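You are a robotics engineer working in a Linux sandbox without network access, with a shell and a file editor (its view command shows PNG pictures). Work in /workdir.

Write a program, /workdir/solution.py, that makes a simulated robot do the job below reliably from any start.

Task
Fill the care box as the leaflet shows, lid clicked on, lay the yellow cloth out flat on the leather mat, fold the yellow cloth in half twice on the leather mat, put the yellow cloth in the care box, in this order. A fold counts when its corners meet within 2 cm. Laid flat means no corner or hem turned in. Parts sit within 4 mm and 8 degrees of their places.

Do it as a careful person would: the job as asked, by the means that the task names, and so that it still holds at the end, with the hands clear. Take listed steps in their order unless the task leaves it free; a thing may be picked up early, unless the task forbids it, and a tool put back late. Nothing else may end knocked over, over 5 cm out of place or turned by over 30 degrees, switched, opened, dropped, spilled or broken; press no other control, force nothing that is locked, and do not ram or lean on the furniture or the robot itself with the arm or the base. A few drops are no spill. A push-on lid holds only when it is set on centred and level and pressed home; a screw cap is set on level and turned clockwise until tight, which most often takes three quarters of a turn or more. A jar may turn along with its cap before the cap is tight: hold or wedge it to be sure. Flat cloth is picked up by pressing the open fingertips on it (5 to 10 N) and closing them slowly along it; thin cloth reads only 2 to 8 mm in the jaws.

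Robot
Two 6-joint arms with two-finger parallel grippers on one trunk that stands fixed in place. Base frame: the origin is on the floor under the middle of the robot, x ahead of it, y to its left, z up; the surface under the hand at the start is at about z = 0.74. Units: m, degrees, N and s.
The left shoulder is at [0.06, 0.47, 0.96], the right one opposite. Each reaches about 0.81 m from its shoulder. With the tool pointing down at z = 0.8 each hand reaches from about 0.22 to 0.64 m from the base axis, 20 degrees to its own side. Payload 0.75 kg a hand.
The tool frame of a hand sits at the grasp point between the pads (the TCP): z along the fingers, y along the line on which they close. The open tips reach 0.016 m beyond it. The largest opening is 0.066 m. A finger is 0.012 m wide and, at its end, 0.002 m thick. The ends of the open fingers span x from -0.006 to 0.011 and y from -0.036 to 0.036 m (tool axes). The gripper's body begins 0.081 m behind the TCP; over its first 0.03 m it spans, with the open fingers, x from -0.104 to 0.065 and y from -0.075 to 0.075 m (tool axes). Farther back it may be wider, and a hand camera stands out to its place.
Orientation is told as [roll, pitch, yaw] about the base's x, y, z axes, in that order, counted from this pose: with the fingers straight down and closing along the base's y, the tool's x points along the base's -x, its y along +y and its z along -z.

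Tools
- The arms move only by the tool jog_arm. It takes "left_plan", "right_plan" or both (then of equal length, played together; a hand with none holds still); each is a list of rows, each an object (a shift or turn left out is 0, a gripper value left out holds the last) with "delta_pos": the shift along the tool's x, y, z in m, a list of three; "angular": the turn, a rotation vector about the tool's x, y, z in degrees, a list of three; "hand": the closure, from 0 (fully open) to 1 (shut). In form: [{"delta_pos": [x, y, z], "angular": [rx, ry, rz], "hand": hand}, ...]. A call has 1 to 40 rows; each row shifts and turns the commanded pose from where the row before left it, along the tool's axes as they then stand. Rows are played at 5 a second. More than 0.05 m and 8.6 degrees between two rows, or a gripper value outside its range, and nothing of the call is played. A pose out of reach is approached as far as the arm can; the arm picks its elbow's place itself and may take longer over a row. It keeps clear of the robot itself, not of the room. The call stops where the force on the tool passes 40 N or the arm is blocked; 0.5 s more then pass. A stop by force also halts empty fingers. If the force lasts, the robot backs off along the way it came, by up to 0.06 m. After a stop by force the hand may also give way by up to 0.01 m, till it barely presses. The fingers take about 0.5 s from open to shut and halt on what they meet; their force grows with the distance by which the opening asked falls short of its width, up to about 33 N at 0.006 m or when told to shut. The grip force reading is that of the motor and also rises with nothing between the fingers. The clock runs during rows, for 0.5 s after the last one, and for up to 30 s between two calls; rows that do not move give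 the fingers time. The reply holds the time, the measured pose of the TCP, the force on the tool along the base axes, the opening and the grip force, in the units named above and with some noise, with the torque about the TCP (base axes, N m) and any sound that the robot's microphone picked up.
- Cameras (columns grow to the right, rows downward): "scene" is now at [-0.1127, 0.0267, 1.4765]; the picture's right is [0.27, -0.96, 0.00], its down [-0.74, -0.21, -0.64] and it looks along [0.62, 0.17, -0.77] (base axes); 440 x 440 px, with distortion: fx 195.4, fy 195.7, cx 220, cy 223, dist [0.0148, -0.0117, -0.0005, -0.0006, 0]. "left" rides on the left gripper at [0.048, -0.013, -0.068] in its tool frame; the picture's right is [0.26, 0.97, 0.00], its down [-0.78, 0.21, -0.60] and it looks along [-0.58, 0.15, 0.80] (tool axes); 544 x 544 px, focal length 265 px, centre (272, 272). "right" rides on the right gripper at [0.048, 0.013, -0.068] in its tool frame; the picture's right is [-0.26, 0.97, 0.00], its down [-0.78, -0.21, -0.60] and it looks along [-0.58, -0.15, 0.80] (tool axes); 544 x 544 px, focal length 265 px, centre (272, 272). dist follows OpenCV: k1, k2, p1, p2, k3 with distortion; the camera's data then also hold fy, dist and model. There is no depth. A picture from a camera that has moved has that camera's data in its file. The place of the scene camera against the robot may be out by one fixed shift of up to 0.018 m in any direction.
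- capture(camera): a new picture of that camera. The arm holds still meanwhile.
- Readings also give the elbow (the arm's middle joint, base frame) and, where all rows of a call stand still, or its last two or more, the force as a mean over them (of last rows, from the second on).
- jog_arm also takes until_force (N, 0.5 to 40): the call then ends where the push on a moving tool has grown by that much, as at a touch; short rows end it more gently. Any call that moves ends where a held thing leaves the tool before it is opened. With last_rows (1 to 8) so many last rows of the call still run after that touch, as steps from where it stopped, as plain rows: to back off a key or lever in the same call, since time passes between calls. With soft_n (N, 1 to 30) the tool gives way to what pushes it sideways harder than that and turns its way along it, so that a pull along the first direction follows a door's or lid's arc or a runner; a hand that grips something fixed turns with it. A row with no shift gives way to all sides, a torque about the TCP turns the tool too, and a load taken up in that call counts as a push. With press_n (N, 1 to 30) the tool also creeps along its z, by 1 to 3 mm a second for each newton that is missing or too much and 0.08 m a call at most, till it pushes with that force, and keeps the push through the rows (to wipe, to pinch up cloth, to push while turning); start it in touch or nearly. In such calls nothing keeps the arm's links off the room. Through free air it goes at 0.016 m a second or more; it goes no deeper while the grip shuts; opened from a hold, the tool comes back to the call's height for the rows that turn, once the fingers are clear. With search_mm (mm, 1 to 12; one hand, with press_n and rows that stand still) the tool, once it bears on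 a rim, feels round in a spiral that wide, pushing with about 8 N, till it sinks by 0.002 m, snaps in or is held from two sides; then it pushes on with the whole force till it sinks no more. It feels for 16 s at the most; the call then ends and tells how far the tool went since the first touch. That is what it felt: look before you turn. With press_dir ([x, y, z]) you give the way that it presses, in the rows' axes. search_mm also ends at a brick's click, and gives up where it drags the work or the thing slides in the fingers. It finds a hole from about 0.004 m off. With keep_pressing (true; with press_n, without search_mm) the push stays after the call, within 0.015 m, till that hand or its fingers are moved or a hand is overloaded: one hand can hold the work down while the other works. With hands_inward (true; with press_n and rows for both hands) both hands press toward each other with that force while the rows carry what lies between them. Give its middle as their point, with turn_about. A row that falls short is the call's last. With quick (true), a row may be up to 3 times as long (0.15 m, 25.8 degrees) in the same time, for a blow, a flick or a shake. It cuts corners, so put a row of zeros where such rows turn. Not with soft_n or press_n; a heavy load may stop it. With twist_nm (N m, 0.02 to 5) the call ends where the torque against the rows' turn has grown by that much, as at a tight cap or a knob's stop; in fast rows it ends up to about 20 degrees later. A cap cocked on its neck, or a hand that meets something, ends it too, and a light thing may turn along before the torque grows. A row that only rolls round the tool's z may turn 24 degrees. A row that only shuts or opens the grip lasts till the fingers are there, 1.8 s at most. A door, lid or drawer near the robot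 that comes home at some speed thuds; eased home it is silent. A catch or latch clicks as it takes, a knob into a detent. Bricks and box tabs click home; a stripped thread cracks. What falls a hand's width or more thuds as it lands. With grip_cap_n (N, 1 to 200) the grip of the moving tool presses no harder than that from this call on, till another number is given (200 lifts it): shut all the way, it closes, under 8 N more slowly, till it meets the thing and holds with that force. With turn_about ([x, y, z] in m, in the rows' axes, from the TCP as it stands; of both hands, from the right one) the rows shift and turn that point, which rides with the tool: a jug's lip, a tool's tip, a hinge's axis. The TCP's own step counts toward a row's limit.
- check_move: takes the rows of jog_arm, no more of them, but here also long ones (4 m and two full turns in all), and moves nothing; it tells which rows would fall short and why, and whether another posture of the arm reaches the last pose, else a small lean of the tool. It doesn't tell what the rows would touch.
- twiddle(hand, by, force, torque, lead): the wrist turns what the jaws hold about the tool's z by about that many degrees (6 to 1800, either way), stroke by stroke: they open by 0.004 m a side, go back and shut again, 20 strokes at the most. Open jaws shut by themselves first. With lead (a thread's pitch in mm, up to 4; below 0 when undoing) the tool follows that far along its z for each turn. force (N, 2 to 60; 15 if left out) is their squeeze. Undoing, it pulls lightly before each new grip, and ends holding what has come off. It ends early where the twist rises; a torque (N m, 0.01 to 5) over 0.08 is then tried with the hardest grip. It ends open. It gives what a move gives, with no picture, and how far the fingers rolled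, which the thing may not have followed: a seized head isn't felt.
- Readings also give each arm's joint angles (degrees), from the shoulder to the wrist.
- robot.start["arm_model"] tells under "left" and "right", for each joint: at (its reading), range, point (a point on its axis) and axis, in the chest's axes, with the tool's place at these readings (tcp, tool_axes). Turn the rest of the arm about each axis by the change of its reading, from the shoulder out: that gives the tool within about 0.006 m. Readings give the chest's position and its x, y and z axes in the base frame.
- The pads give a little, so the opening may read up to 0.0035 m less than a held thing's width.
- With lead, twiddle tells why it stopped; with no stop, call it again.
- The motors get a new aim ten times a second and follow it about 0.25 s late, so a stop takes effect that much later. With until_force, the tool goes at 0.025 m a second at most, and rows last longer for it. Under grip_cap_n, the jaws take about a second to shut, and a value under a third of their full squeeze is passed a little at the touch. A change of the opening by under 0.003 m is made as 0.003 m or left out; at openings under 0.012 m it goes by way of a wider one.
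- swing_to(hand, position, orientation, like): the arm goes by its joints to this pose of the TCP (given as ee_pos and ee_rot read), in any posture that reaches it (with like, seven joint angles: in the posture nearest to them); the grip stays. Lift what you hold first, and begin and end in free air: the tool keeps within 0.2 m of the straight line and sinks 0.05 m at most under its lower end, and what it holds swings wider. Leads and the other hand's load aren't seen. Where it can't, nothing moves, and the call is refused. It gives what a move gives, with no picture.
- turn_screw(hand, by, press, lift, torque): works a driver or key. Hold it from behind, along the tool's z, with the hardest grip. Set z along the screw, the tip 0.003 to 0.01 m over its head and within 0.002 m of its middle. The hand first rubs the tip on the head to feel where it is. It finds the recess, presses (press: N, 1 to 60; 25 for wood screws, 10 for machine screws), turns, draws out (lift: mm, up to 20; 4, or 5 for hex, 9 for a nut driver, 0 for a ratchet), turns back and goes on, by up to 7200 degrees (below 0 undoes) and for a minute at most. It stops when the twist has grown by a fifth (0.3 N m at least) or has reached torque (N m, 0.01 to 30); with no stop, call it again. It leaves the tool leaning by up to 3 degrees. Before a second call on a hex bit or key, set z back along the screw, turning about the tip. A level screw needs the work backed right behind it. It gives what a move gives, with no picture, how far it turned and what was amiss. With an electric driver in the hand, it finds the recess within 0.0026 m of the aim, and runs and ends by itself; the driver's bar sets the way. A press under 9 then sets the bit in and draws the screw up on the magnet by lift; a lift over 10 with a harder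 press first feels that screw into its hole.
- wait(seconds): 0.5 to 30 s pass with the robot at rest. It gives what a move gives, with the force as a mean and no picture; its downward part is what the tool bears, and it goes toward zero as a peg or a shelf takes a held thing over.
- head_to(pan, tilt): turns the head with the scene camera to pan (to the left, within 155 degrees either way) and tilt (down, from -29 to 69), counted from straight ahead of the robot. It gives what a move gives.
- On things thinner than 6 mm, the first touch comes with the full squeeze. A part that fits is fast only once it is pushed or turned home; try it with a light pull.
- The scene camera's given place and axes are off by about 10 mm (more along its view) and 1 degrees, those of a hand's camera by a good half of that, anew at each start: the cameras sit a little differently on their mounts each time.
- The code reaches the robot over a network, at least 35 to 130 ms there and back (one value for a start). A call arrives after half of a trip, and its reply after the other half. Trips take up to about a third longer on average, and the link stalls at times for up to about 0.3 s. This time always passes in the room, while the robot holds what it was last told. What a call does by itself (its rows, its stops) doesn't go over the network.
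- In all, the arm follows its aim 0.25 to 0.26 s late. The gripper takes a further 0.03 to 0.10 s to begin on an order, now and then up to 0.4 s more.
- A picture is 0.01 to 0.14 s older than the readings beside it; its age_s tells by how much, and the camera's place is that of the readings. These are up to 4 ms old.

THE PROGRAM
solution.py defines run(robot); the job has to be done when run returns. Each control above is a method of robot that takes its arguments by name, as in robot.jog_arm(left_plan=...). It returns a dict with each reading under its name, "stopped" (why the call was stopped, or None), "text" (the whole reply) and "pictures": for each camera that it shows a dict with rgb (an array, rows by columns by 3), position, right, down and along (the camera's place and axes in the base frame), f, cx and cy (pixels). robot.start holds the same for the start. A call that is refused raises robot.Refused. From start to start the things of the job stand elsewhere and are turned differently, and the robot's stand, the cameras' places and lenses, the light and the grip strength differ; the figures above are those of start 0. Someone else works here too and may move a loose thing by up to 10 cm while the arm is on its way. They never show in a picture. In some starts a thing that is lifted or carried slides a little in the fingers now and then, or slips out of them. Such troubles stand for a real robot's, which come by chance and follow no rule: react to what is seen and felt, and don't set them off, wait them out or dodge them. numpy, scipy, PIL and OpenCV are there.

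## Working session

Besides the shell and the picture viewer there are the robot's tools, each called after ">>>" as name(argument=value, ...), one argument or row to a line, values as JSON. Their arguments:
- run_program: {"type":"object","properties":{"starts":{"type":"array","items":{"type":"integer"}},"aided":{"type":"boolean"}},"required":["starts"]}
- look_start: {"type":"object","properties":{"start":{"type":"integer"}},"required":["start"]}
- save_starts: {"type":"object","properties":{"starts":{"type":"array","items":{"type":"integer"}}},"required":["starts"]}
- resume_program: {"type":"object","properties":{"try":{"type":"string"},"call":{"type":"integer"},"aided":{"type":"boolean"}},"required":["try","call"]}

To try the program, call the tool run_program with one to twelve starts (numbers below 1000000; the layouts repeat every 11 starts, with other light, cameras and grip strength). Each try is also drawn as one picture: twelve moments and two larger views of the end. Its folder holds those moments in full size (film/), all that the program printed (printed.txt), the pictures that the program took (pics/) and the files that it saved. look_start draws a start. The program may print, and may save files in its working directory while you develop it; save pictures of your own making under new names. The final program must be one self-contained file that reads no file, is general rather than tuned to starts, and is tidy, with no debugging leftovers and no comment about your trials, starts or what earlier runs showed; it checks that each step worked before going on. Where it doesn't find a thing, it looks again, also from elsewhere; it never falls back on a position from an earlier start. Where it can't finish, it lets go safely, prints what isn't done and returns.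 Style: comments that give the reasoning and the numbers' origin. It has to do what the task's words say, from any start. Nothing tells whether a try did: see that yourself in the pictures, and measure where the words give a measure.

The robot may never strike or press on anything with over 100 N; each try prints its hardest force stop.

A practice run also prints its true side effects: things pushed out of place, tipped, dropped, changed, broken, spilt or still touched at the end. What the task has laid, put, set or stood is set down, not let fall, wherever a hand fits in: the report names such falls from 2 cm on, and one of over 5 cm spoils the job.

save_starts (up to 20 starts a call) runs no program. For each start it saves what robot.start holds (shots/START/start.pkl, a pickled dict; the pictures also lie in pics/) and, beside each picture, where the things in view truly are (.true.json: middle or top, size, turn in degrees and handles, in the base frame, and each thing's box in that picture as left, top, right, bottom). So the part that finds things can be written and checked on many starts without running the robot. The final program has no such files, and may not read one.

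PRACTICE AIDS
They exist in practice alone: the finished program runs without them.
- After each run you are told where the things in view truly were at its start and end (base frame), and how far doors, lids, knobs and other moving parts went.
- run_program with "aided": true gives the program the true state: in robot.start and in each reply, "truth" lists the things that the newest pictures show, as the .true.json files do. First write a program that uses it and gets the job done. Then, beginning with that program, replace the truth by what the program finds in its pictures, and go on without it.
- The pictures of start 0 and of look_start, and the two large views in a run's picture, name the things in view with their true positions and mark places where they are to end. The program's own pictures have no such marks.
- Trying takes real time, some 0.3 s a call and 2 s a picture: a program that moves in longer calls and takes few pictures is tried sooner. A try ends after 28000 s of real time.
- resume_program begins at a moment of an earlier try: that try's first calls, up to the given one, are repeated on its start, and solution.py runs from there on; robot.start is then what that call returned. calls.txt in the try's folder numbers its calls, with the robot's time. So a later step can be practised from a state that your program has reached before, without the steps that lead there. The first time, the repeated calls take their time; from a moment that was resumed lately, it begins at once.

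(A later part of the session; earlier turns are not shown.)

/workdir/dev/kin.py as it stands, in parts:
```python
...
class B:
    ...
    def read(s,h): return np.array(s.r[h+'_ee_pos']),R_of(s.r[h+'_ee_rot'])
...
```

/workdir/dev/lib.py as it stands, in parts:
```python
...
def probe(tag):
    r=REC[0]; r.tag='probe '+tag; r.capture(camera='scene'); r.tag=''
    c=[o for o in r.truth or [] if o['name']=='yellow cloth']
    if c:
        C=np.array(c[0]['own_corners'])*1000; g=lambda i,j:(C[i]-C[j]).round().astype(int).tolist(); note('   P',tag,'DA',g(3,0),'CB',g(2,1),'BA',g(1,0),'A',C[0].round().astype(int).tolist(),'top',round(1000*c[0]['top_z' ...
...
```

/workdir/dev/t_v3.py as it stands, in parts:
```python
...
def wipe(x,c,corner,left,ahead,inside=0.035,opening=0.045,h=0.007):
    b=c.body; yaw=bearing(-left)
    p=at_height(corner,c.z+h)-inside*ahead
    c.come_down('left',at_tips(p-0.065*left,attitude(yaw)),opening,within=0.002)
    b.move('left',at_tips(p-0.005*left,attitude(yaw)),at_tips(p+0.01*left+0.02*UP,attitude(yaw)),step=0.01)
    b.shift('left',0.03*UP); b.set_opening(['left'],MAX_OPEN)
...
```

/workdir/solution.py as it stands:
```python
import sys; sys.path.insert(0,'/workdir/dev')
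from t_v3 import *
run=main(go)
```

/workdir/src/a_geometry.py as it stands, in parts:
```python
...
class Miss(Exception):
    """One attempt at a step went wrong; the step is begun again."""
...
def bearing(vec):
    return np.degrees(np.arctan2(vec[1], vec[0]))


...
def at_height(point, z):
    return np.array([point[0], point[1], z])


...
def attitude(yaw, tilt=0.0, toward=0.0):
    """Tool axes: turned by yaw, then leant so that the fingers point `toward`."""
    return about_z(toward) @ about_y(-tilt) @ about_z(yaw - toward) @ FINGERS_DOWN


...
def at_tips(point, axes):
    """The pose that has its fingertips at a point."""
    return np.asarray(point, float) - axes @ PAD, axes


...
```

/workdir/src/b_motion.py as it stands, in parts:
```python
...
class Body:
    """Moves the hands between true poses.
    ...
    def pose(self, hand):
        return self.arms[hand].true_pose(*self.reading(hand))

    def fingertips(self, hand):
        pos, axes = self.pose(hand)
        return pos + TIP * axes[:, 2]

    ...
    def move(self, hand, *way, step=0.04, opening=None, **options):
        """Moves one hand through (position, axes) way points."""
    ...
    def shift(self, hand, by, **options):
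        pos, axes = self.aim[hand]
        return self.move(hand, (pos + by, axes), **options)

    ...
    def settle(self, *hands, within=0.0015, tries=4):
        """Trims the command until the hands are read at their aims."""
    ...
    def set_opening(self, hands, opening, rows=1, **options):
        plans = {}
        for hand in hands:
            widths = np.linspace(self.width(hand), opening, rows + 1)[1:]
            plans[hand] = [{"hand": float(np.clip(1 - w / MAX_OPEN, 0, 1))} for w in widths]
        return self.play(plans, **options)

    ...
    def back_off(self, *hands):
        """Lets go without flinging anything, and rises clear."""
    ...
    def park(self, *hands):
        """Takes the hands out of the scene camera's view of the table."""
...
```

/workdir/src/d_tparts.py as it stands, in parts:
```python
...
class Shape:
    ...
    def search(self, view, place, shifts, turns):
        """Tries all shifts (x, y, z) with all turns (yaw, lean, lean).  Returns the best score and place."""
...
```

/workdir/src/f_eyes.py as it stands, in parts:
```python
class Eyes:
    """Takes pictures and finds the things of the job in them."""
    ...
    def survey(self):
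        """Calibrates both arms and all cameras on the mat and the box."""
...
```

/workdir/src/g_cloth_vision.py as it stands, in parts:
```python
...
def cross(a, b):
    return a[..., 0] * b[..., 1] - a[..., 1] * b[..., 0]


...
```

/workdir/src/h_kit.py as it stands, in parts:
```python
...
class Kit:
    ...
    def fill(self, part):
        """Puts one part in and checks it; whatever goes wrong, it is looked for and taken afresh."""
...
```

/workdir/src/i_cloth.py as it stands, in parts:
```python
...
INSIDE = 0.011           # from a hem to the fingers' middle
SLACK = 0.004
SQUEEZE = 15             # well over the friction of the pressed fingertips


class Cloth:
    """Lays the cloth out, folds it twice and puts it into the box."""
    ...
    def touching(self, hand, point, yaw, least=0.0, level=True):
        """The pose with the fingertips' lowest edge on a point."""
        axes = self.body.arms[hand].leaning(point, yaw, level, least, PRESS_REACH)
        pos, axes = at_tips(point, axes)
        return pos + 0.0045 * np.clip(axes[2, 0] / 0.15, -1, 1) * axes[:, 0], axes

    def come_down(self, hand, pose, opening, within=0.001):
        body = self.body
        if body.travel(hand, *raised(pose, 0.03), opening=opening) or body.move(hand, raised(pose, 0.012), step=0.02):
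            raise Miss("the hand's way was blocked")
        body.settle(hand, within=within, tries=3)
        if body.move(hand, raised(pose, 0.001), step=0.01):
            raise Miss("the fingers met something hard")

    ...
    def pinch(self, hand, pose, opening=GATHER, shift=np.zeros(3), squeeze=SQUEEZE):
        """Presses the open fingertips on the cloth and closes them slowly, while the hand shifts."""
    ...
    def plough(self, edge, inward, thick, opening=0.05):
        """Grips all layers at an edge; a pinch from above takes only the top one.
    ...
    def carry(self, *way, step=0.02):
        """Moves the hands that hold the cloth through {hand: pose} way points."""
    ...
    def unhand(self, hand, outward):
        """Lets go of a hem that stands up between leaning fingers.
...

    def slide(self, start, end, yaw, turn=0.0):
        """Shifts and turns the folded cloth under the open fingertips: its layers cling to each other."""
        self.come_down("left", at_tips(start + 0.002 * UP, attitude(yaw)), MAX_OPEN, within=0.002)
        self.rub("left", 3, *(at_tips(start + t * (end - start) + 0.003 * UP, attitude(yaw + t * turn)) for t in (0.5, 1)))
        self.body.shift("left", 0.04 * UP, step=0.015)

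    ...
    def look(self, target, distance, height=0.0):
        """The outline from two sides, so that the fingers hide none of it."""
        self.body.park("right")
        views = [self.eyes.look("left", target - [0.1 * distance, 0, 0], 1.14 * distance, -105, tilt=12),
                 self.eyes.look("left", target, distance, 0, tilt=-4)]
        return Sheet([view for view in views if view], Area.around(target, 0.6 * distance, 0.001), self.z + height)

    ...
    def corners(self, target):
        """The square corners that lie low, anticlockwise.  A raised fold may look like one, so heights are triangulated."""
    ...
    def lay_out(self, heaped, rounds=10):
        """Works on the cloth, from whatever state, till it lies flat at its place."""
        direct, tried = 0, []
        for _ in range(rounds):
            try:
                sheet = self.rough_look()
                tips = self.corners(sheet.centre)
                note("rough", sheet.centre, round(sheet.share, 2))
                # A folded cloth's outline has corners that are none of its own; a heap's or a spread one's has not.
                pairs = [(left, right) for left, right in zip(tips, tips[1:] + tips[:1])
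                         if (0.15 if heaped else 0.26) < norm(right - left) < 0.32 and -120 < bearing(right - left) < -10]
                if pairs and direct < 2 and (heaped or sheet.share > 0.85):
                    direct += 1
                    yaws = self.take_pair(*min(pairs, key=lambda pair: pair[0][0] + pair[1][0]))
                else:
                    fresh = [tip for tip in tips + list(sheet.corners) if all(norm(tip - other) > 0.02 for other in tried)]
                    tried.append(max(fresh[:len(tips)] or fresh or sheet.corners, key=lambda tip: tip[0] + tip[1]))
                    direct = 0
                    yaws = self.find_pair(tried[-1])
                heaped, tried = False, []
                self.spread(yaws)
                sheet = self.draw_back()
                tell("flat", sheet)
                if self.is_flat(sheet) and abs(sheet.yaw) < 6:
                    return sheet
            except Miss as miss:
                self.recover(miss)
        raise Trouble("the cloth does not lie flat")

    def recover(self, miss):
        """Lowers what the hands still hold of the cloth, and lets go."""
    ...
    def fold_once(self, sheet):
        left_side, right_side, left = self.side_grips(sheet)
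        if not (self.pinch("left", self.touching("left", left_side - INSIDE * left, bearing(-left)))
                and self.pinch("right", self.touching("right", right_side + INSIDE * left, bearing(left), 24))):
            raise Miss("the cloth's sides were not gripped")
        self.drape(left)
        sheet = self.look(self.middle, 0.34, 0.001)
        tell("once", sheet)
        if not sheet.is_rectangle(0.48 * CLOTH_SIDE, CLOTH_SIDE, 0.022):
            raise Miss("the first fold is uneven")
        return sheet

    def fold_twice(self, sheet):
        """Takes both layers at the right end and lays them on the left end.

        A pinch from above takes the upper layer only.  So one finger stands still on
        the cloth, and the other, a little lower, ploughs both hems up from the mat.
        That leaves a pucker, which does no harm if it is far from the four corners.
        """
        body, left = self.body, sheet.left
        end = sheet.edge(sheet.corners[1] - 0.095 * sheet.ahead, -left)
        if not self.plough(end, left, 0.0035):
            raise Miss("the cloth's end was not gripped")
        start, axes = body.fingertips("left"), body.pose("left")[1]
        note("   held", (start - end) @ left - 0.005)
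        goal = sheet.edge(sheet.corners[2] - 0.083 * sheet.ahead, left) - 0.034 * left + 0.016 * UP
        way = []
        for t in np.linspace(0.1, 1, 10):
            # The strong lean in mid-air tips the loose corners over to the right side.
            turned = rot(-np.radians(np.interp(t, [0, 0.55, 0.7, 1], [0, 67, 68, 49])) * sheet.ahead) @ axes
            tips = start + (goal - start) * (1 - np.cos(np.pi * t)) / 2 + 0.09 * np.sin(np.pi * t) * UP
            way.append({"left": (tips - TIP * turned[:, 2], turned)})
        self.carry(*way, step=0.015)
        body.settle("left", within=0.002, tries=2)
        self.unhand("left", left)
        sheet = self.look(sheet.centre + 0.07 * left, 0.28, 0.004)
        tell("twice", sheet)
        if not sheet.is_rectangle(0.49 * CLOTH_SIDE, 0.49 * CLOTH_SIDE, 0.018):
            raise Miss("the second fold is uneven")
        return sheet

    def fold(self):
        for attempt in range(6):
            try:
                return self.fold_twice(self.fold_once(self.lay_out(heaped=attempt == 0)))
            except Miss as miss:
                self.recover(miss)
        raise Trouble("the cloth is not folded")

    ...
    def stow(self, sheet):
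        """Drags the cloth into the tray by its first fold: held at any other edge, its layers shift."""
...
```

```bash
cd /workdir; cat src/g_cloth_vision.py src/h_kit.py
```

```text
# ----------------------------------------------------------------------------
# Seeing the cloth
# ----------------------------------------------------------------------------
CLOTH_SIDE = 0.298
CORNER_WAYS = np.array([[-1, -1, 0], [1, -1, 0], [1, 1, 0], [-1, 1, 0]])     # near right, far right, far left, near left


class Corner:
    """A tip of the cloth's outline, the directions of its two hems, anticlockwise, and whether it is sharp and square."""

    def __init__(self, tip, hems, z, square):
        self.tip, self.hems, self.square = at_height(tip, z), [at_height(hem, 0) for hem in hems], square


def outlines(mask, area):
    """The outlines of a mask's patches, anticlockwise, a point to the millimetre."""
    found = []
    for contour in cv2.findContours(np.uint8(mask > 0.5), cv2.RETR_EXTERNAL, cv2.CHAIN_APPROX_NONE)[0]:
        if cv2.contourArea(contour) * area.cell ** 2 > 0.03 ** 2:
            cols, rows = contour[::-1, 0].T
            points = ndimage.gaussian_filter1d(area.place(rows, cols), 1.0, axis=0, mode="wrap")
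            run = np.r_[0, np.cumsum(np.linalg.norm(np.diff(points, axis=0), axis=1))]
            along = np.arange(0, run[-1], 0.001)
            points = np.stack([np.interp(along, run, points[:, i]) for i in (0, 1)], 1)
            found.append(points if cv2.contourArea(np.float32(points), oriented=True) > 0 else points[::-1])
    return found


def cross(a, b):
    return a[..., 0] * b[..., 1] - a[..., 1] * b[..., 0]


def inner_angles(points, arm):
    """The angle at each point of an outline, between the points `arm` millimetres before and after it."""
    ahead, behind = np.roll(points, -arm, 0) - points, np.roll(points, arm, 0) - points
    return np.degrees(np.arctan2(cross(ahead, behind), (ahead * behind).sum(1))) % 360


def seen_corners(view, area, z):
    """The tips of the cloth's outline."""
    corners = []
    hidden = view.flatten(view.mask("dark") * (1 - view.mask("cloth")) - 1, area, z) > -0.5
    hidden = cv2.dilate(cv2.morphologyEx(np.uint8(hidden), cv2.MORPH_OPEN, np.ones((7, 7))), np.ones((7, 7)))
    for points in outlines(view.flatten(view.mask("cloth"), area, z), area):
        seen = area.look_up(hidden, points) == 0
        angle = inner_angles(points, 14)
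        for i in np.flatnonzero((angle == ndimage.minimum_filter1d(angle, 21, mode="wrap")) & (angle < 155)):
            if not seen[np.arange(i - 16, i + 17) % len(points)].all():
                continue
            lines, lengths = [], []
            for way in (1, -1):
                side = points[(i + way * np.arange(3, 40)) % len(points)]
                middle = side[:20].mean(0)
                along = np.linalg.svd(side[:20] - middle)[2][0]
                along *= np.sign(along @ (middle - points[i]))
                astray = abs(cross(along, side - middle)) > 0.001 + 0.00012 * np.arange(len(side))
                lengths.append(0.003 + 0.001 * np.argmax(np.r_[astray, True]))
                lines.append((middle, along))
            (p, a), (q, b) = lines
            between = np.degrees(np.arctan2(cross(a, b), a @ b))
            tip = p + a * cross(q - p, b) / (cross(a, b) or 1.0)
            if min(lengths) > 0.018 and 55 < between < 120 and norm(tip - points[i]) < 0.004:
                corners.append(Corner(tip, [a, b], z, True))
            else:
                corners.append(Corner(points[i], [heading(bearing(a + b) + turn) for turn in (-40, 40)], z, False))
    return corners


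class Sheet:
    """The cloth's outline from above, taken as a quadrilateral."""

    def __init__(self, views, area, z):
        weights = [cv2.erode(view.shows(area, z), np.ones((9, 9))) for view in views]
        mask = sum(w * view.flatten(view.mask("cloth"), area, z) for w, view in zip(weights, views))
        patches = outlines(cv2.GaussianBlur(mask / (sum(weights) + 1e-6), (0, 0), 1.0), area)
        if not patches:
            raise Miss("the cloth is not to be seen")
        flat = np.float32(max(patches, key=len))
        self.outline = np.c_[flat, np.full(len(flat), z)]
        moments = cv2.moments(flat * 1000)
        self.share = moments["m00"] / (1000 * CLOTH_SIDE) ** 2          # of the whole cloth's area
        self.centre = np.array([moments["m10"] / moments["m00"] / 1000, moments["m01"] / moments["m00"] / 1000, z])
        self.yaw = wrap(cv2.minAreaRect(flat * 1000)[2], 90)
        self.ahead, self.left = heading(self.yaw), heading(self.yaw + 90)
        farthest = (self.outline @ about_z(self.yaw) @ CORNER_WAYS.T).argmax(0)
        self.corners, self.angles = self.outline[farthest], inner_angles(flat, 25)[farthest]
        self.sides = np.linalg.norm(np.roll(self.corners, -1, 0) - self.corners, axis=1)
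        self.diagonals = np.linalg.norm(self.corners[:2] - self.corners[2:], axis=1)

    def is_rectangle(self, depth, width, within):
        return (abs(self.sides - [depth, width, depth, width]).max() < within
                and abs(self.diagonals - np.hypot(depth, width)).max() < 1.2 * within)

    def edge(self, point, outward):
        """Where the line through a point leaves the outline, in the direction `outward`."""
        near = self.outline[abs(cross(outward, self.outline - point)) < 0.006]
        beyond = (near - point) @ outward
        if not len(near):
            raise Miss("the cloth is out of shape")
        return at_height(point, self.centre[2]) + outward * np.median(beyond[beyond > beyond.max() - 0.01])
# ----------------------------------------------------------------------------
# Filling the box
# ----------------------------------------------------------------------------
# The lowest spots of a leaning hand, in tool axes: its camera, its body's edge, its fingers' backs.
HAND_SPOTS = np.array([[0.07, y, -0.055] for y in (-0.025, 0, 0.025)]
                      + [[0.065, y, -0.081] for y in steps(0.075, 0.03)]
                      + [[0.004, side * (0.036 + 0.4 * s), TIP - s] for side in (1, -1) for s in (0, 0.02, 0.04)])
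HAND_BODY = np.array([[x, y, -0.081] for x in (-0.104, 0.065) for y in (-0.075, 0.075)])
BENCH_BEYOND_MAT = 0.442     # the top of a higher bench begins 0.455 left of the mat's middle
CLUTTER_TOP = 0.057      # above the table: the heap of cloth and the candle arm


def grip_pose(part, place, axes):
    """The pose in which the fingers cross the part's middle, their lower corners clear of the table."""
    tilt = np.radians(attitude_parts(axes)[1])
    hold = min(part.hold, part.height - 0.001 - 0.005 * np.sin(tilt))
    return at_tips(place[:3] - hold * UP + unit(at_height(axes[:, 2], 0)) * hold / 2 * np.tan(tilt), axes)


class Clutter:
    """Where tall things stand, by a scene picture."""

    def __init__(self, view):
        self.view, self.area = view, TABLE_AREA
        tall = view.mask("dark") + view.mask("brush") + view.mask("cloth")
        self.tall = np.float32(view.flatten(tall, self.area, TABLE_Z + 0.02) > 0.5)
        self.tall[:int(0.04 / self.area.cell)] = 0           # the dark floor before the table

    def lift_over(self, points, part, place):
        """How far the points have to rise to clear all but the part itself."""
        local = (points - place[:3]) @ about_z(place[3])
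        own = np.hypot(np.maximum(abs(local[:, 0]) - (part.length or 0) / 2, 0), local[:, 1]) < part.width / 2 + 0.025
        under = (self.area.look_up(self.tall, points) > 0.3) & ~own
        return np.max(TABLE_Z + CLUTTER_TOP - points[under, 2], initial=0.0)


class Kit:
    """Clears the mat of the box, and puts the tin, its lid and the brush into it."""

    def __init__(self, body, eyes):
        self.body, self.eyes = body, eyes
        self.clutter = self.stand = None
        self.last_seen = {}

    # -- the box ---------------------------------------------------------------
    def place_box(self):
        """Slides the box to the mat's left side, recesses away from the robot, all in the left arm's reach."""
        body, eyes = self.body, self.eyes
        goal = np.array([0.45, eyes.mat[1] + MAT_SIZE[1] / 2 + BOX_SIZE[0] / 2 + 0.017, 0, -90])
        for _ in range(6):
            box = eyes.find_box()
            gap = np.r_[goal[:2] - box[:2], 0, wrap(goal[3] - box[3])]
            if norm(gap[:2]) < 0.015 and abs(gap[3]) < 5:
                return
            way = self.box_drag(box, gap)
            body.travel("left", *raised(way[0], 0.035), opening=0.03)
            body.settle("left")
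            if not body.lower("left", way[0], above=0.015) and 0.003 < body.shut("left", 200) < 0.009:
                body.move("left", *(raised(pose, 0.002) for pose in way[1:]), step=0.015)
                body.settle("left")
            body.back_off("left")
        raise Trouble("the box could not be moved off the mat")

    def box_drag(self, box, gap):
        """Poses of a hand that holds one of the tray's walls, for as much of the way as it reaches."""
        arm, bench = self.body.arms["left"], self.eyes.mat[1] + BENCH_BEYOND_MAT
        walls = [([side * 0.105, 0], 90) for side in (1, -1)] + [([0, -0.142], 0)]
        beyond = max(placed(box, BOX_EDGES[0])[:, 1].max() + 0.003 - bench, 0.03)      # the box passes under that top
        for share in (1.0, 0.5, 0.25):
            ways = []
            for (wall, across), flip, bow in itertools.product(walls, (0, 180), (0, 0.04, 0.08)):
                way, left_most = [], []
                for t in np.linspace(0, share, 13):
                    # It turns before it is quite there, and if need be on a bow away from the side bench.
                    now = box[:4] + gap * [t, t * t if gap[1] > 0 else t, 0, min(1.25 * t, 1)]
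                    now[1] -= bow * np.sin(np.pi * t)
                    pos, axes = at_tips(placed(now, [*wall, -0.012]), attitude(now[3] + across + flip))
                    way.append((pos, axes))
                    left_most += [*(pos + HAND_BODY @ axes.T)[:, 1], placed(now, BOX_EDGES[0])[:, 1].max() - beyond]
                rolls = np.array([arm.inverse(*pose)[5] for pose in way])
                if all(arm.reaches(*pose) for pose in way) and abs(np.diff(rolls)).max() < 90 and max(left_most) < bench:
                    ways.append((abs(rolls).max() + 100 * (across == 0) + 2000 * bow, way))
            if ways:
                return min(ways, key=lambda way: way[0])[1]
        raise Trouble("the box is out of reach")

    # -- taking a part ---------------------------------------------------------
    def look_round(self):
        """Notes the clutter, and a free spot on the mat where both hands can reach."""
        view = self.eyes.overview()
        self.clutter = Clutter(view)
        edge, z = self.eyes.mat[1] - MAT_SIZE[1] / 2, self.eyes.mat[2]
        spots = [np.array([x, edge + y, z]) for x, y in ((0.41, 0.055), (0.34, 0.09), (0.41, 0.12), (0.34, 0.16))]
        free = [sample(view.mask("mat"), view.project(np.r_[circle(spot, 0.04, z, 12)[0], circle(spot, 0.02, z, 6)[0]]))
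                .mean() > 0.85 for spot in spots]
        self.stand = spots[np.argmax(free)]
        return view

    def stand_pose(self, hand, part, tilt):
        out = self.body.arms[hand].outward(self.stand)
        return grip_pose(part, self.stand + part.height * UP, attitude(out, tilt, out))

    def best_grip(self, part, place):
        """The left hand upright if it reaches.  Else a hand leans, about its closing line only."""
        options, arm = [], self.body.arms["left"]
        yaws = place[3] + np.array([0, 180]) if part.length else arm.outward(place) + steps(60, 20)
        for yaw in yaws:
            pose = grip_pose(part, place, attitude(yaw))
            if arm.reaches(*pose) and arm.reaches(*raised(pose, 0.05)):
                # A fallen brush is taken with its bristles to the hand's left, as stand_up() needs.
                wrong = part is FALLEN_BRUSH and yaw != place[3]
                options.append((0.05 * abs(wrap(yaw - arm.outward(place))) + 30 * wrong - 60, "left", pose))
        for (hand, arm), off in itertools.product(self.body.arms.items(), range(-60, 61, 5)):
            toward = arm.outward(place) + off
            skew = abs(wrap(toward - place[3], 180)) if part.length else 0     # the fingers turn it as they shut
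            for tilt in range(2, part.steepest + 1 if skew <= 50 else 0):
                pose = grip_pose(part, place, attitude(toward, tilt, toward))
                if arm.reaches(*pose) and arm.reaches(*self.stand_pose(hand, part, tilt)):
                    options.append((tilt + 0.1 * abs(off) + 0.35 * skew, hand, pose))
                    break
        if not options:
            raise Miss(f"the {part.name} is out of reach")
        return min(options, key=lambda o: o[0] + 1500 * self.clutter.lift_over(
            o[2][0] + HAND_SPOTS @ o[2][1].T, part, place))[1:]

    def hover(self, part, place):
        """Looks at the part from right above its grip.  Returns its form and place, the hand and its pose."""
        body, form, hand = self.body, part, None
        for _ in range(4):
            before, (hand, pose) = hand, self.best_grip(form, place)
            if before not in (None, hand):
                body.park(before)
            body.travel(hand, *raised(pose, form.hold + 0.04), opening=MAX_OPEN)
            found = self.eyes.identify(part, self.eyes.shoot(hand), place)
            if found is None:
                break
            form, place = found
            new_hand, new_pose = self.best_grip(form, place)
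            if new_hand == hand and norm(new_pose[0] - pose[0]) < 0.015 and norm(rot_vec(new_pose[1] @ pose[1].T)) < 0.4:
                return form, place, hand, new_pose
        body.park()
        return None

    def find(self, part):
        """Tries where the part was last seen, then the scene picture, then the hand cameras' wider views."""
        def places():
            if part.name in self.last_seen:
                yield self.last_seen.pop(part.name)
            yield from self.eyes.candidates(part, [self.look_round()], 2)
            yield from self.eyes.candidates(part, self.eyes.wide_views() + [self.look_round()], 4)
        for place in places():
            try:
                found = self.hover(part, place)
            except Miss:
                continue
            if found:
                return found
        raise Miss(f"the {part.name} was not found within reach")

    def holds(self, hand, part):
        # The pads give, so the opening reads up to 0.0035 less than the width.
        return -0.0035 < self.body.width(hand) - part.width < 0.001 and self.body.state[hand + "_finger_force"] > 8

    def take(self, hand, part, pose):
        body = self.body
        body.move(hand, raised(pose, part.hold + 0.012), step=0.02)
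        body.settle(hand)
        if body.lower(hand, pose):
            raise Miss(f"the fingers came down on the {part.name}")
        body.settle(hand, within=0.001, tries=2)
        body.shut(hand, 20 if part is LID else 200)
        if not self.holds(hand, part):
            raise Miss(f"the {part.name} was not gripped")

    def carry(self, hand, part, *way, step=0.025):
        if self.body.move(hand, *way, step=step) or not self.holds(hand, part):
            raise Miss(f"the {part.name} slipped")

    def set_down(self, hand, part, pose, yaw):
        body = self.body
        self.carry(hand, part, raised(pose, 0.005), step=0.015)
        body.settle(hand, within=0.002)
        body.move(hand, raised(pose, -0.001))
        body.back_off(hand)
        self.last_seen[part.name] = np.array([*(self.stand + part.height * UP), yaw, 0, 0])
        if hand == "right":
            body.park(hand)

    def bring_near(self, hand, part, place):
        """Carries a part to the free spot, no higher than the things on the way ask for."""
        start = self.body.aim[hand]
        goal = self.stand_pose(hand, part, attitude_parts(start[1])[1])
        arm, routes = self.body.arms[hand], []
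        rim = circle((0, 0), max(part.width, part.length or 0) / 2 + 0.005, 0, 12)[0]
        for bow in (0, 0.04, -0.04, 0.08):
            middle = (start[0] + goal[0]) / 2
            out = arm.outward(middle)           # from here on the hand leans in the arm's plane
            middle = middle + bow * heading(out), attitude(out, attitude_parts(start[1])[1], out)
            poses = self.body.line(hand, start, middle, 0.02) + self.body.line(hand, middle, goal, 0.02)
            spots = [np.r_[pos + HAND_SPOTS @ axes.T, at_height(pos, TABLE_Z) + rim] for pos, axes in poses]
            lift = max(self.clutter.lift_over(np.concatenate(spots), part, place), 0.011,
                       max(self.eyes.ground(pos) for pos, _ in poses) - TABLE_Z + 0.009)
            if bow == 0 or arm.reaches(*middle):
                routes.append((lift + 0.05 * abs(bow), [raised(pose, lift) for pose in (start, middle, goal)]))
        self.carry(hand, part, *min(routes, key=lambda route: route[0])[1])
        self.set_down(hand, part, goal, attitude_parts(goal[1])[0])

    def stand_up(self, place, pose):
        """Rights a fallen brush: each hand rolls 45 degrees, and the right one takes its back from the left."""
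        body, yaw = self.body, attitude_parts(pose[1])[0]
        if abs(wrap(yaw - place[3])) > 90:      # the wrist cannot turn to it yet
            self.take("left", FALLEN_BRUSH, pose)
            return self.bring_near("left", FALLEN_BRUSH, place)
        self.take("left", FALLEN_BRUSH, (pose[0] + 0.025 * heading(yaw), pose[1]))
        top, rolled = self.stand + 0.05 * UP, attitude(0, 45, -90)
        lying = rolled @ FINGERS_DOWN           # the fallen brush's axes, as held
        held = at_tips(top + lying @ [0.025, 0, -FALLEN_BRUSH.hold], rolled)
        self.carry("left", FALLEN_BRUSH, raised(body.aim["left"], 0.03), raised(held, 0.01), held)
        body.settle("left")
        back = top + lying @ [-0.025, -FALLEN_BRUSH.width / 2, -FALLEN_BRUSH.height / 2]
        standing, leant = attitude(0, 45, 90) @ FINGERS_DOWN, attitude(0, 25, 0)
        meet = at_tips(back + standing @ [0, 0, -BRUSH.hold], standing @ leant)
        away = meet[0] + 0.05 * standing[:, 2], meet[1]
        body.travel("right", *away, opening=0.05)
        body.settle("right")
        body.move("right", meet, step=0.012)
        body.settle("right")
        body.shut("right", 200)
        if not self.holds("right", BRUSH):
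            body.set_opening(["right"], 0.05)
            body.move("right", away, step=0.015)
            body.park("right")
            self.set_down("left", FALLEN_BRUSH, grip_pose(FALLEN_BRUSH, self.stand + [0.025, 0, 0.024], attitude(0)), 0)
            raise Miss("the brush was not handed over")
        body.set_opening(["left"], 0.055)
        body.shift("left", 0.06 * lying[:, 2], step=0.015)
        body.park("left")
        out = body.arms["right"].outward(self.stand)
        goal = grip_pose(BRUSH, self.stand + BRUSH.height * UP - 0.025 * heading(out), attitude(out, 25, out))
        self.carry("right", BRUSH, raised(goal, 0.02))
        return self.set_down("right", BRUSH, goal, out)

    def fetch(self, part):
        """Ends with the part upright in the left hand."""
        for _ in range(5):
            form, place, hand, pose = self.find(part)
            upright = attitude_parts(pose[1])[1] < 1
            if upright and form is FALLEN_BRUSH:
                self.stand_up(place, pose)
                continue
            if upright and part.length:         # a little off its middle, both ends are in the picture
                pose = pose[0] + 0.006 * pose[1][:, 0], pose[1]
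            self.take(hand, form, pose)
            if upright:
                return
            self.bring_near(hand, form, place)
        raise Miss(f"the {part.name} could not be brought within reach")

    # -- putting a part in -----------------------------------------------------
    def seat(self, part):
        """Where the middle of the part's top belongs.  The lid's top is 0.002 thick."""
        height = TIN.height + 0.002 if part is LID else part.height
        return placed(self.eyes.box, [*(SLOT if part.length else POCKET), height - BOX_HEIGHT + BOX_FLOOR + 0.001])

    def line_up(self, part, yaw):
        """Sees the held part and the box in one picture.  Returns the pose that seats it, or None."""
        body, eyes = self.body, self.eyes
        view = eyes.shoot("left")
        box = eyes.fit_box(view, eyes.box)
        held, share = part.measure_held(view, [0.002 if part.length else -0.004, 0, part.hold - TIP, 0, 0, 0])
        note("   held", (1000 * held[:3]).round(1), held[3:].round(), round(share, 2), box is None or ((box - eyes.box)[:4] * [1e3, 1e3, 1e3, 1]).round(1))
        if share < 0.45 or abs(held[5]) > 12 or (box is None and not part.length):
            return None
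        if not part.length:                     # the brush hides its slot, but has room to spare in it
            eyes.box = box
        axes = attitude(yaw) @ FINGERS_DOWN @ frame(held)[1].T @ FINGERS_DOWN
        pose = self.seat(part) - axes @ FINGERS_DOWN @ held[:3], axes
        return pose if pose[0][2] - TIP > eyes.box[2] + 0.0005 else None       # slid up so far, the fingers would bear

    def lower_in(self, part, seated, depth):
        """Lowers a part that is lined up.  Returns whether it went down.

        The tin and the lid have under a millimetre of play.  Tipped, they dip one
        edge past the rim while still 0.004 off; drawn against the rim they centre
        themselves, and are then set level.
        """
        body, side = self.body, unit(at_height(seated[1][:, 1], 0))      # `side` points to the bench
        low_edge = self.seat(part) + (depth - part.height) * UP - part.width / 2 * side
        start = raised(seated, depth)

        def tipped(angle, aside, sunk):
            turn = rot(np.radians(angle) * np.cross(side, UP))
            return low_edge + turn @ (start[0] - low_edge) + aside * side - sunk * UP, turn @ start[1]

        angle, aside = (0, 0) if part.length else (7, 0.004 if part is TIN else -0.004)
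        body.move("left", tipped(angle, aside, -0.003), step=0.004)
        body.settle("left", within=0.001)
        body.move("left", tipped(angle, aside, 0.005), tipped(angle, -0.7 * aside, 0.005),
                  tipped(angle / 2, -0.5 * aside, 0.006), tipped(0, -0.4 * aside, 0.007), tipped(0, 0, 0.009), step=0.002)
        note("   hook", ((body.pose("left")[0] - body.aim["left"][0]) * 1000).round(1))
        if body.pose("left")[0][2] > start[0][2] - 0.004:
            return False
        body.move("left", raised(seated, -0.003), step=0.003)
        note("   down", ((body.pose("left")[0] - seated[0]) * 1000).round(1))
        return body.pose("left")[0][2] < seated[0][2] + 0.0045

    def put_in(self, part):
        body, eyes = self.body, self.eyes
        self.fetch(part)
        start, depth = body.aim["left"], 0.009 if part is LID else BOX_HEIGHT - BOX_FLOOR
        yaw = eyes.box[3] + (0 if part.length else 90)
        pose = grip_pose(part, self.seat(part), attitude(yaw))
        over = raised(pose, depth + 0.02)
        beside = np.array([over[0][0] - 0.05, eyes.box[1] - BOX_SIZE[0] / 2 - 0.08, over[0][2]]), over[1]
        if start[0][1] < beside[0][1]:          # low over the free mat, where a slip does no harm
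            self.carry("left", part, raised(start, 0.011), (at_height(beside[0], start[0][2] + 0.011), over[1]), beside)
        else:
            self.carry("left", part, (at_height(start[0], max(start[0][2], over[0][2])), start[1]))
        body.settle("left", within=0.004)       # the load may hold it down, and it has to clear the box
        self.carry("left", part, over, raised(pose, depth + 0.009))
        for _ in range(3):
            body.settle("left", within=0.002, tries=2)
            pose = self.line_up(part, yaw)
            if pose is None or not self.holds("left", part):
                break
            if self.lower_in(part, pose, depth):
                body.back_off("left")
                return
            self.carry("left", part, raised(pose, depth + 0.009), step=0.008)
        if self.holds("left", part):            # it sits askew in the fingers, or the box is not where it was
            goal = self.stand_pose("left", part, 0)
            self.carry("left", part, raised(body.aim["left"], 0.025))
            self.carry("left", part, (at_height(goal[0], body.aim["left"][0][2]), goal[1]))
            self.set_down("left", part, goal, attitude_parts(goal[1])[0])
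        raise Miss(f"the {part.name} did not go in")

    def is_in(self, part):
        """Looks down on the part's place, from two sides if need be."""
        body, eyes = self.body, self.eyes
        for yaw in (-45, 0):
            if yaw == 0:
                eyes.find_box()
            body.travel("left", *at_tips(self.seat(part) + 0.06 * UP, attitude(eyes.box[3] + 90 + yaw)), opening=MAX_OPEN)
            view = eyes.shoot("left")
            box = eyes.fit_box(view, eyes.box, least=30)
            if box is not None:
                eyes.box = box
                seat = self.seat(part)
                place, share = part.measure(view, seat, 0.01, (box[3],))
                note("   check", part.name, (1000 * (place[:3] - seat)).round(1), place[3:].round(1), round(share, 2), round(part.looks_right(view, place), 2))
                if share * part.looks_right(view, place) > 0.45 and norm(place[:3] - seat) < 0.0045:
                    return True
        return False

    def press_lid(self):
        """Presses the lid's middle with the shut fingertips."""
        body = self.body
        pose = at_tips(self.seat(LID) - 0.002 * heading(0), attitude(0))     # the hand gives way outwards
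        body.travel("left", *raised(pose, 0.025), opening=0.0)
        body.lower("left", raised(pose, 0.004), above=0.006)
        for force in (15, 28):
            if "snap" not in body.heard:
                body.press("left", force, [{}] * 8)
        body.shift("left", 0.06 * UP, step=0.02)
        body.back_off("left")

    def fill(self, part):
        """Puts one part in and checks it; whatever goes wrong, it is looked for and taken afresh."""
        for _ in range(6):
            try:
                self.place_box()
                self.look_round()
                self.body.heard = ""
                self.put_in(part)
                if part is LID and "snap" not in self.body.heard:
                    self.press_lid()
                if self.is_in(part) and (part is not LID or "snap" in self.body.heard):
                    return
                if "snap" in self.body.heard and part is LID:
                    break                       # taking the lid again would pull the tin out with it
                self.last_seen[part.name] = np.array([*self.seat(part), self.eyes.box[3], 0, 0])
            except Miss as miss:
                print(f"{miss}; trying again")
                self.body.back_off(*HANDS)
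        raise Trouble(f"the {part.name} is not in its place")
```

```bash
cd /workdir; cat src/f_eyes.py; grep -n "self.best\|self.dbg\|note(" src/[c-f]*.py; cat dev/nl.sh dev/t_f1.py dev/at.py; wc -l src/*
```

```text
class Eyes:
    """Takes pictures and finds the things of the job in them."""

    def __init__(self, body):
        self.body = body
        pictures = body.robot.start["pictures"]
        self.cameras = {h: Camera(pictures[h], body.arms[h], body.reading(h)) for h in HANDS}
        self.cameras["scene"] = Camera(pictures["scene"])
        self.mat = self.box = None

    def shoot(self, name):
        if name in HANDS:                       # the hand creeps on a little after a move
            self.body.play({name: [{}] * 2})
        return View(self.body.robot.capture(camera=name)["pictures"][name], self.cameras[name])

    def overview(self):
        self.body.park()
        return self.shoot("scene")

    def viewpoint(self, hand, target, distance, yaw, tilt=0.0, floor=0.1):
        """A pose from which the hand camera sees `target` above the fingers, or None."""
        arm = self.body.arms[hand]
        sight = unit([-0.27, -0.07 * arm.sign, 0.96])        # towards the picture's upper middle
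        for tilt in np.arange(tilt, 56, 3.0):
            axes = attitude(yaw, tilt, arm.outward(target))
            pos = target - axes @ (distance * sight + self.cameras[hand].in_tool()[0])
            pos[2] = max(pos[2], TABLE_Z + floor)
            if arm.reaches(pos, axes) and pos[0] < 0.6:      # the leaflets stand beyond x = 0.72
                return pos, axes
        return None

    def look(self, hand, target, distance, yaw=None, **limits):
        yaw = self.body.arms[hand].outward(target) if yaw is None else yaw
        pose = self.viewpoint(hand, np.asarray(target, float), distance, yaw, **limits)
        if pose is None:
            return None
        self.body.travel(hand, *pose)
        return self.shoot(hand)

    def survey(self):
        """Calibrates both arms and all cameras on the mat and the box."""
        body = self.body
        body.park()
        body.set_opening(HANDS, MAX_OPEN)
        for pan, tilt in ((12, 53), (16, 50), (8, 56), (20, 55)):
            body.state = body.robot.head_to(pan=pan, tilt=tilt)
            scene = self.shoot("scene")
            learn_grey([scene])
            mat, box = rough_mat(scene), rough_box(scene)
            if mat is None or box is None:
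                continue
            views = {"scene": [scene]}
            for hand, target in (("left", (mat[:3] + box[:3]) / 2), ("right", mat[:3] - [0, 0.08, 0])):
                out = body.arms[hand].outward(target)
                # Each joint has to take well-spread angles for its offset to show.
                found = [self.look(hand, target, distance, out + turn, tilt=lean) for turn, lean, distance in (
                    (-140, 25, 0.3), (-85, -12, 0.22), (-45, 30, 0.3), (0, -12, 0.3), (10, 30, 0.24),
                    (60, 0, 0.2), (95, 30, 0.32), (140, 0, 0.24))]
                views[hand] = [view for view in found if view]
                learn_grey(views[hand])
                body.park()
            again = self.shoot("scene")
            moved = [now is None or norm(now[:2] - then[:2]) > 0.01 or abs(wrap(now[3] - then[3])) > 4
                     for now, then in ((rough_mat(again), mat), (rough_box(again), box))]
            if any(moved):
                continue
            self.mat, self.box, share = calibrate(self.cameras, views, mat, box)
            for hand in HANDS:
                body.resync(hand)
            if min(share.values()) > 0.7:
                return
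        raise Trouble("the mat and the box were not found")

    def fit_box(self, view, box, least=15):
        """The box in a hand's picture, within some millimetres of `box`, or None if too little of it agrees."""
        box = prior = np.array([*box[:2], self.mat[2] + BOX_HEIGHT - 0.0015, box[3], 0, 0])
        for reach in (12, 6, 3):
            edges = box_edges(view, box, reach)
            box = solve(box, prior, 3 * np.array([0.004, 0.004, 0.001, 1, 0.2, 0.2]),
                        [(range(6), lambda values: edges.misses(view, values))], 0.2 * reach)
        fits = abs(edges.misses(view, box)) < 1.2
        return box if fits.sum() > least and fits.mean() > 0.6 else None

    def find_box(self):
        """Finds the box in the scene picture and measures it with the left hand's camera."""
        for turn in (0, -60, 60):
            box = rough_box(self.overview())
            if box is not None:
                view = self.look("left", box[:3], 0.3, self.body.arms["left"].outward(box) + turn)
                box = self.fit_box(view, BOX.align(view, box, 0.016, 3)[1], least=60) if view else None
            if box is not None:
                self.box = box
                return box
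        raise Trouble("the box was not found")

    def ground(self, point):
        """The height of what a thing stands on at this place."""
        def within(thing, middle, size):
            return (abs(((np.array(point[:2]) - thing[:2]) @ about_z(thing[3])[:2, :2]) - middle) < size / 2).all()
        if within(self.box, 0, BOX_SIZE):
            return self.box[2] - (BOX_HEIGHT - BOX_FLOOR) * within(self.box, TRAY, TRAY_SIZE)
        return self.mat[2] - MAT_THICK * (not within(self.mat, 0, MAT_SIZE))

    def wide_views(self):
        views = []
        for hand, target, yaws in (("right", [0.55, -0.12], (0, 70)), ("left", [0.55, 0.12], (-20,)),
                                   ("left", [0.45, 0.45], (0,))):
            views += [self.look(hand, at_height(target, TABLE_Z), 0.33, yaw) for yaw in yaws]
            self.body.park()
        return [view for view in views if view]

    def candidates(self, part, views, count=3):
        """The likeliest places of a part, on the table or on the box, best first."""
        area, found = Area((0.26, -0.42), (0.74, 0.68), 0.0015), []
        for z in (self.mat[2] + part.height, self.box[2] + part.height):
            weights = [cv2.erode(view.shows(area, z), np.ones((31, 31))) for view in views]
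            score = sum(w * part.match(view, area, z) for w, view in zip(weights, views)) / (sum(weights) + 0.3)
            for cell in np.argwhere((score == ndimage.maximum_filter(score, 41)) & (score > 0.1)):
                place = area.place(*cell)
                if abs(self.ground(place) + part.height - z) < 0.01:
                    found.append((score[tuple(cell)], np.array([*place, self.ground(place) + part.height, 0, 0, 0])))
        places = [place for _, place in sorted(found, key=lambda f: -f[0])[:count]]
        if part.length:                         # the way it points, from the spread of its colour
            for place in places:
                near = Area.around(place, 0.08, 0.002)
                mask = sum(view.flatten(view.mask("brush"), near, place[2] - 0.008) for view in views)
                spread = np.cov(near.points(0)[..., :2].reshape(-1, 2).T, aweights=mask.ravel() ** 2 + 1e-9)
                place[3] = bearing(np.linalg.eigh(spread)[1][:, 1])
        return places

    def identify(self, part, view, near):
        """The part's form (a brush may have fallen) and place in a close picture, or None."""
        area, best = Area.around(near, 0.11, 0.0015), (0.0, None)
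        score = part.match(view, area, near[2]) * (np.linalg.norm(area.points(near[2]) - near[:3], axis=2) < 0.05)
        spot = area.place(*np.unravel_index(score.argmax(), score.shape))
        forms = ((BRUSH, 180), (FALLEN_BRUSH, 360)) if part.length else ((part, 1),)
        ground, lifts = self.ground(spot), [0]
        if sample(view.mask("cloth"), view.project(circle(spot, 0.045, ground, 24)[0])).mean() > 0.4:
            lifts += [0.008, 0.016, 0.024]      # it may lie on the cloth,
        if ground > self.mat[2] + 0.01:
            lifts += [-0.009, -0.017, 0.011]    # in a recess, or on the tin
        for lift in lifts:
            for form, turn in forms:
                place, share = form.measure(view, at_height(spot, ground + form.height + lift), 0.035, range(0, turn, 4))
                share *= form.looks_right(view, place)
                if share > best[0] + 0.1 * (lift != 0):
                    best = share, (form, place)
            if best[0] > 0.7:
                break
        self.best=best[0]
        return best[1] if best[0] > (0.7 if part is TIN else 0.45) else None
src/d_tparts.py:144:        self.dbg=(steepest,np.median(light[inside]))
src/f_eyes.py:150:        self.best=best[0]
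#!/bin/bash
# nl.sh RUN [grep -v pattern]: one line per start
for d in $(ls -d /workdir/runs/$1_start* | sort -t t -k3 -n); do echo -n "== ${d##*start}: "; grep -v "File\|^    \|Traceback\|left the tool\|   pinch\|tips\|lib.Tr\|^$\|rough\|held \[\|hook\|check\|yaws\|leant${2:+\|$2}" $d/notes.txt | sed 's/np.float64//g; s/\.0,/,/g; s/\.0\]/]/g; s/, /,/g; s/  */ /g; s/; trying again//; s/SHORT.*/SHORT/; s/the force on the tool passed.*/40N/' | cut -c1-140 | sed 's/^[0-9]* take \(.\)[a-z]* \(\[[^]]*\]\) \(.\).*/\1\2\3/' | tr '\n' '|' | sed 's/|[0-9]* width 0.0*/ w/g; s/|\([0-9]* \(flat\|once\|twice\)\)/\n   \1/g'; echo; done
import sys,re; sys.path.insert(0,'/workdir/dev')
from lib import *
rows=[]
for r in [q for a in sys.argv[1].split(',') for q in sorted(glob.glob(f'/workdir/runs/{a}_start*'))]:
    N=[l.split() for l in open(r+'/notes.txt')]; r=r.split('/')[-1]
    once=[int(l[0]) for l in N if len(l)>1 and l[1]=='once'][:1]
    if not once: continue
    flat=[int(l[0]) for l in N if len(l)>1 and l[1]=='flat' and int(l[0])<once[0]][-1]
    W=[(int(l[0]),float(l[2])) for l in N if len(l)>1 and l[1]=='width' and flat<int(l[0])<once[0]]
    d=load(r); arms,_=setup(d); m=d['cal']['mat']; dy=0.05*(int(r.split('start')[1])%11==8)
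    for h in HANDS: arms[h].offsets=d['cal']['off'][h]
    def cor(n):
        p=[p for p in d['pics'] if p['n']<=n and any(o['name']=='yellow cloth' for o in p['truth'] or [])][-1]; c=T(p['truth'],'yellow cloth')
        return np.array([placed(m,np.array(q)-[0.455,0.195+dy,0.742]) for q in c['own_corners']]),c['top_z']
    F,_=cor(flat); O,top=cor(once[0]); out=[]
    for h,(n,w),(i,j) in zip(HANDS,W,((0,3),(1,2))):
        L=[l for l in d['log'] if l['h']==h and l['n']<=n and 'press_n' in l['o'] and l['n']>flat]
        u=unit(F[i]-F[j]); v=np.cross(UP,u)*(-1 if h=='left' else 1); mid=(F[i]+F[j])/2
        tips=[(lambda p,A:p+A@PAD)(*arms[h].true_pose(*l['read'])) for l in (L[0],L[-1])]
        out+=[(tips[0]-mid)@u,(tips[1]-mid)@u,(tips[1]-mid)@v,w]
    left=unit(O[0]+O[3]-O[1]-O[2]); ah=np.cross(left,UP)
    g=[(O[3]-O[0])@ah,(O[3]-O[0])@left,(O[2]-O[1])@ah,(O[2]-O[1])@left]
    print(r.ljust(12),'skew',round(1000*(norm(F[0]-F[2])-norm(F[1]-F[3]))),'L',(1000*np.array(out[:4])).round(1),'R',(1000*np.array(out[4:])).round(1),'DA,CB',(1000*np.array(g)).round(),'top',top)
"""top views at note tags: at.py RUN[,RUN] tag[|tag] cols [x0 y0 x1 y1 cell] ; env K = which occurrences"""
import sys,os,re; sys.path.insert(0,'/workdir/dev')
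from lib import *
a=sys.argv; box=[float(v) for v in a[4:9]] if len(a)>4 else [0.26,0.0,0.62,0.37,0.0012]
ims=[];lab=[]
for r in [q for r in a[1].split(',') for q in sorted(glob.glob(f'/workdir/runs/{r}'+('' if '_' in r else '*')))]:
    ns=[(int(l.split()[0]),l.split()[1]) for l in open(r+'/notes.txt') if re.match(r'\d+ (%s) '%a[2],l)]
    if 'K' in os.environ: ns=eval('ns[%s]'%os.environ['K'])
    if not ns: continue
    r=r.split('/')[-1]; d,V=views(r); start=int(r.split('start')[1]); dy=0.05*(start%11==8)
    for n,tag in ns:
        i=max(i for i,p in enumerate(d['pics']) if p['n']<=n and p['cam']!='scene')
        v=V(i); A=Area((box[0],box[1]+dy),(box[2],box[3]+dy),box[4]); im=np.clip(v.flatten(v.rgb,A,d['cal']['mat'][2]+0.001),0,255).astype(np.uint8)[::-1,::-1,::-1].copy()
        t=[o for o in d['pics'][i]['truth'] or [] if o['name']=='yellow cloth']
        if t:
            m=d['cal']['mat']
            for k,c in enumerate(t[0]['own_corners']):
                p=placed(m,np.array(c)-[0.455,0.195+dy,0.742]); q=np.array(A.shape)-1-(p[:2]-A.low)/A.cell
                cv2.circle(im,(int(q[1]),int(q[0])),2,(255,0,0),-1); cv2.putText(im,'ABCD'[k],(int(q[1])+3,int(q[0])-3),0,0.4,(255,0,0),1)
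        ims.append(im); lab.append(f"{r[:3]}_{start} {tag} n{n}")
mont(ims,'/workdir/dev/m.png',cols=int(a[3]),size=ims[0].shape[1::-1],labels=lab); print(len(ims))
   105 src/a_geometry.py
   299 src/b_motion.py
   257 src/c_vision.py
    85 src/d_things.py
   197 src/d_tparts.py
   107 src/e_survey.py
   151 src/f_eyes.py
   100 src/g_cloth_vision.py
   385 src/h_kit.py
   418 src/i_cloth.py
  2104 total
```

```bash
cd /workdir; python3 - <<'E'
import re
s=open('src/i_cloth.py').read()
a=s.index('        body, left = self.body, sheet.left\n        end = sheet.edge(sheet.corners[1] - 0.095')
b=s.index('        sheet = self.look(sheet.centre + 0.07 * left, 0.28, 0.004)')
s=s[:a]+'''        body, left, ahead = self.body, sheet.left, sheet.ahead
        if not self.plough(sheet.edge(sheet.corners[1] - 0.07 * ahead, -left), left, 0.0035):
            raise Miss("the cloth's end was not gripped")
        probe("shut")
        start, axes = body.fingertips("left"), body.pose("left")[1]
        goal = sheet.edge(sheet.corners[2] - 0.062 * ahead, left) - 0.04 * left + 0.016 * UP

        def on_arc(t, lean):
            tips = start + (goal - start) * (1 - np.cos(np.pi * t)) / 2 + 0.09 * np.sin(np.pi * t) * UP
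            turned = rot(-np.radians(lean) * ahead) @ axes
            return {"left": (tips - TIP * turned[:, 2], turned)}

        # The lean in mid-air tips the loose corners over to the proper side.
        self.carry(*(on_arc(t, np.interp(t, [0, 0.45, 0.6], [0, 45, 0])) for t in np.linspace(0.05, 1, 20)), step=0.015)
        body.settle("left", within=0.002, tries=2)
        probe("landed")
        self.carry(on_arc(1, 49))
        self.unhand("left", left)
        probe("free")
        self.wipe(sheet.corners[2] - 0.035 * ahead, left)
'''+s[b:]
s=s.replace('''    def slide(self, start''','''    def wipe(self, edge, outward):
        """Brushes a hem that still stands over and down; the fingers stay clear of the flat layers."""
        body, axes = self.body, attitude(bearing(-outward))
        edge = at_height(edge, self.z + 0.007)
        self.come_down("left", at_tips(edge - 0.065 * outward, axes), 0.045, within=0.002)
        body.move("left", at_tips(edge - 0.005 * outward, axes), at_tips(edge + 0.01 * outward + 0.02 * UP, axes), step=0.01)
        body.shift("left", 0.03 * UP)
        body.set_opening(["left"], MAX_OPEN)

    def slide(self, start''')
s=s.replace('''        if not (self.pinch("left", self.touching("left", left_side - INSIDE * left, bearing(-left)))
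                and self.pinch("right", self.touching("right", right_side + INSIDE * left, bearing(left), 24))):''','''        inside = INSIDE * left + TWIST * np.cross(left, UP)
        if not (self.pinch("left", self.touching("left", left_side - inside, bearing(-left)))
                and self.pinch("right", self.touching("right", right_side + inside, bearing(left), 24))):''')
s=s.replace('SLACK = 0.004\n','SLACK = 0.004\nTWIST = 0.0035\n')
s=s.replace('abs(sheet.yaw) < 6','abs(sheet.yaw) < 9')
open('src/i_cloth.py','w').write(s)
E
cat > src/z_run.py <<'E'
# ----------------------------------------------------------------------------
# The job
# ----------------------------------------------------------------------------
def run(robot):
    body = Body(robot)
    eyes = Eyes(body)
    steps_left = ["tin", "lid", "brush", "folding the cloth", "the cloth into the box"]
    cloth = None
    try:
        eyes.survey()
        kit = Kit(body, eyes)
        for part in (TIN, LID, BRUSH):
            kit.fill(part)
            steps_left.pop(0)
        cloth = Cloth(body, eyes)
        sheet = cloth.fold()
        steps_left.pop(0)
        cloth.stow(sheet)
        print("The job is done.")
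    except (Trouble, Miss, robot.Refused) as trouble:
        print(f"Stopped: {trouble}.  Not done: {', '.join(steps_left)}.")
        if cloth:
            cloth.recover(trouble)
        else:
            body.back_off(*HANDS)
    body.park()
E
cat > dev/build.py <<'E'
"""assembles solution.py from src, without the development lines"""
import glob,re,sys
parts=[]
for f in sorted(glob.glob('/workdir/src/[a-z]_*.py')):
    L=[l for l in open(f).read().split('\n') if not re.search(r'^\s*(note|probe|tell)\(|: note\(|self\.best=|self\.dbg=',l)]
    parts.append('\n'.join(L).strip('\n'))
out=sys.argv[1] if len(sys.argv)>1 else '/workdir/solution.py'
open(out,'w').write('\n\n\n'.join(parts)+'\n'); compile(open(out).read(),out,'exec'); print(out,len(open(out).read().split('\n')),'lines')
E
python3 dev/build.py; python3 -c "
import sys; sys.path.insert(0,'/workdir'); import solution"; grep -n "note\|probe\|tell(" solution.py | head
```

```text
/workdir/solution.py 2134 lines
```

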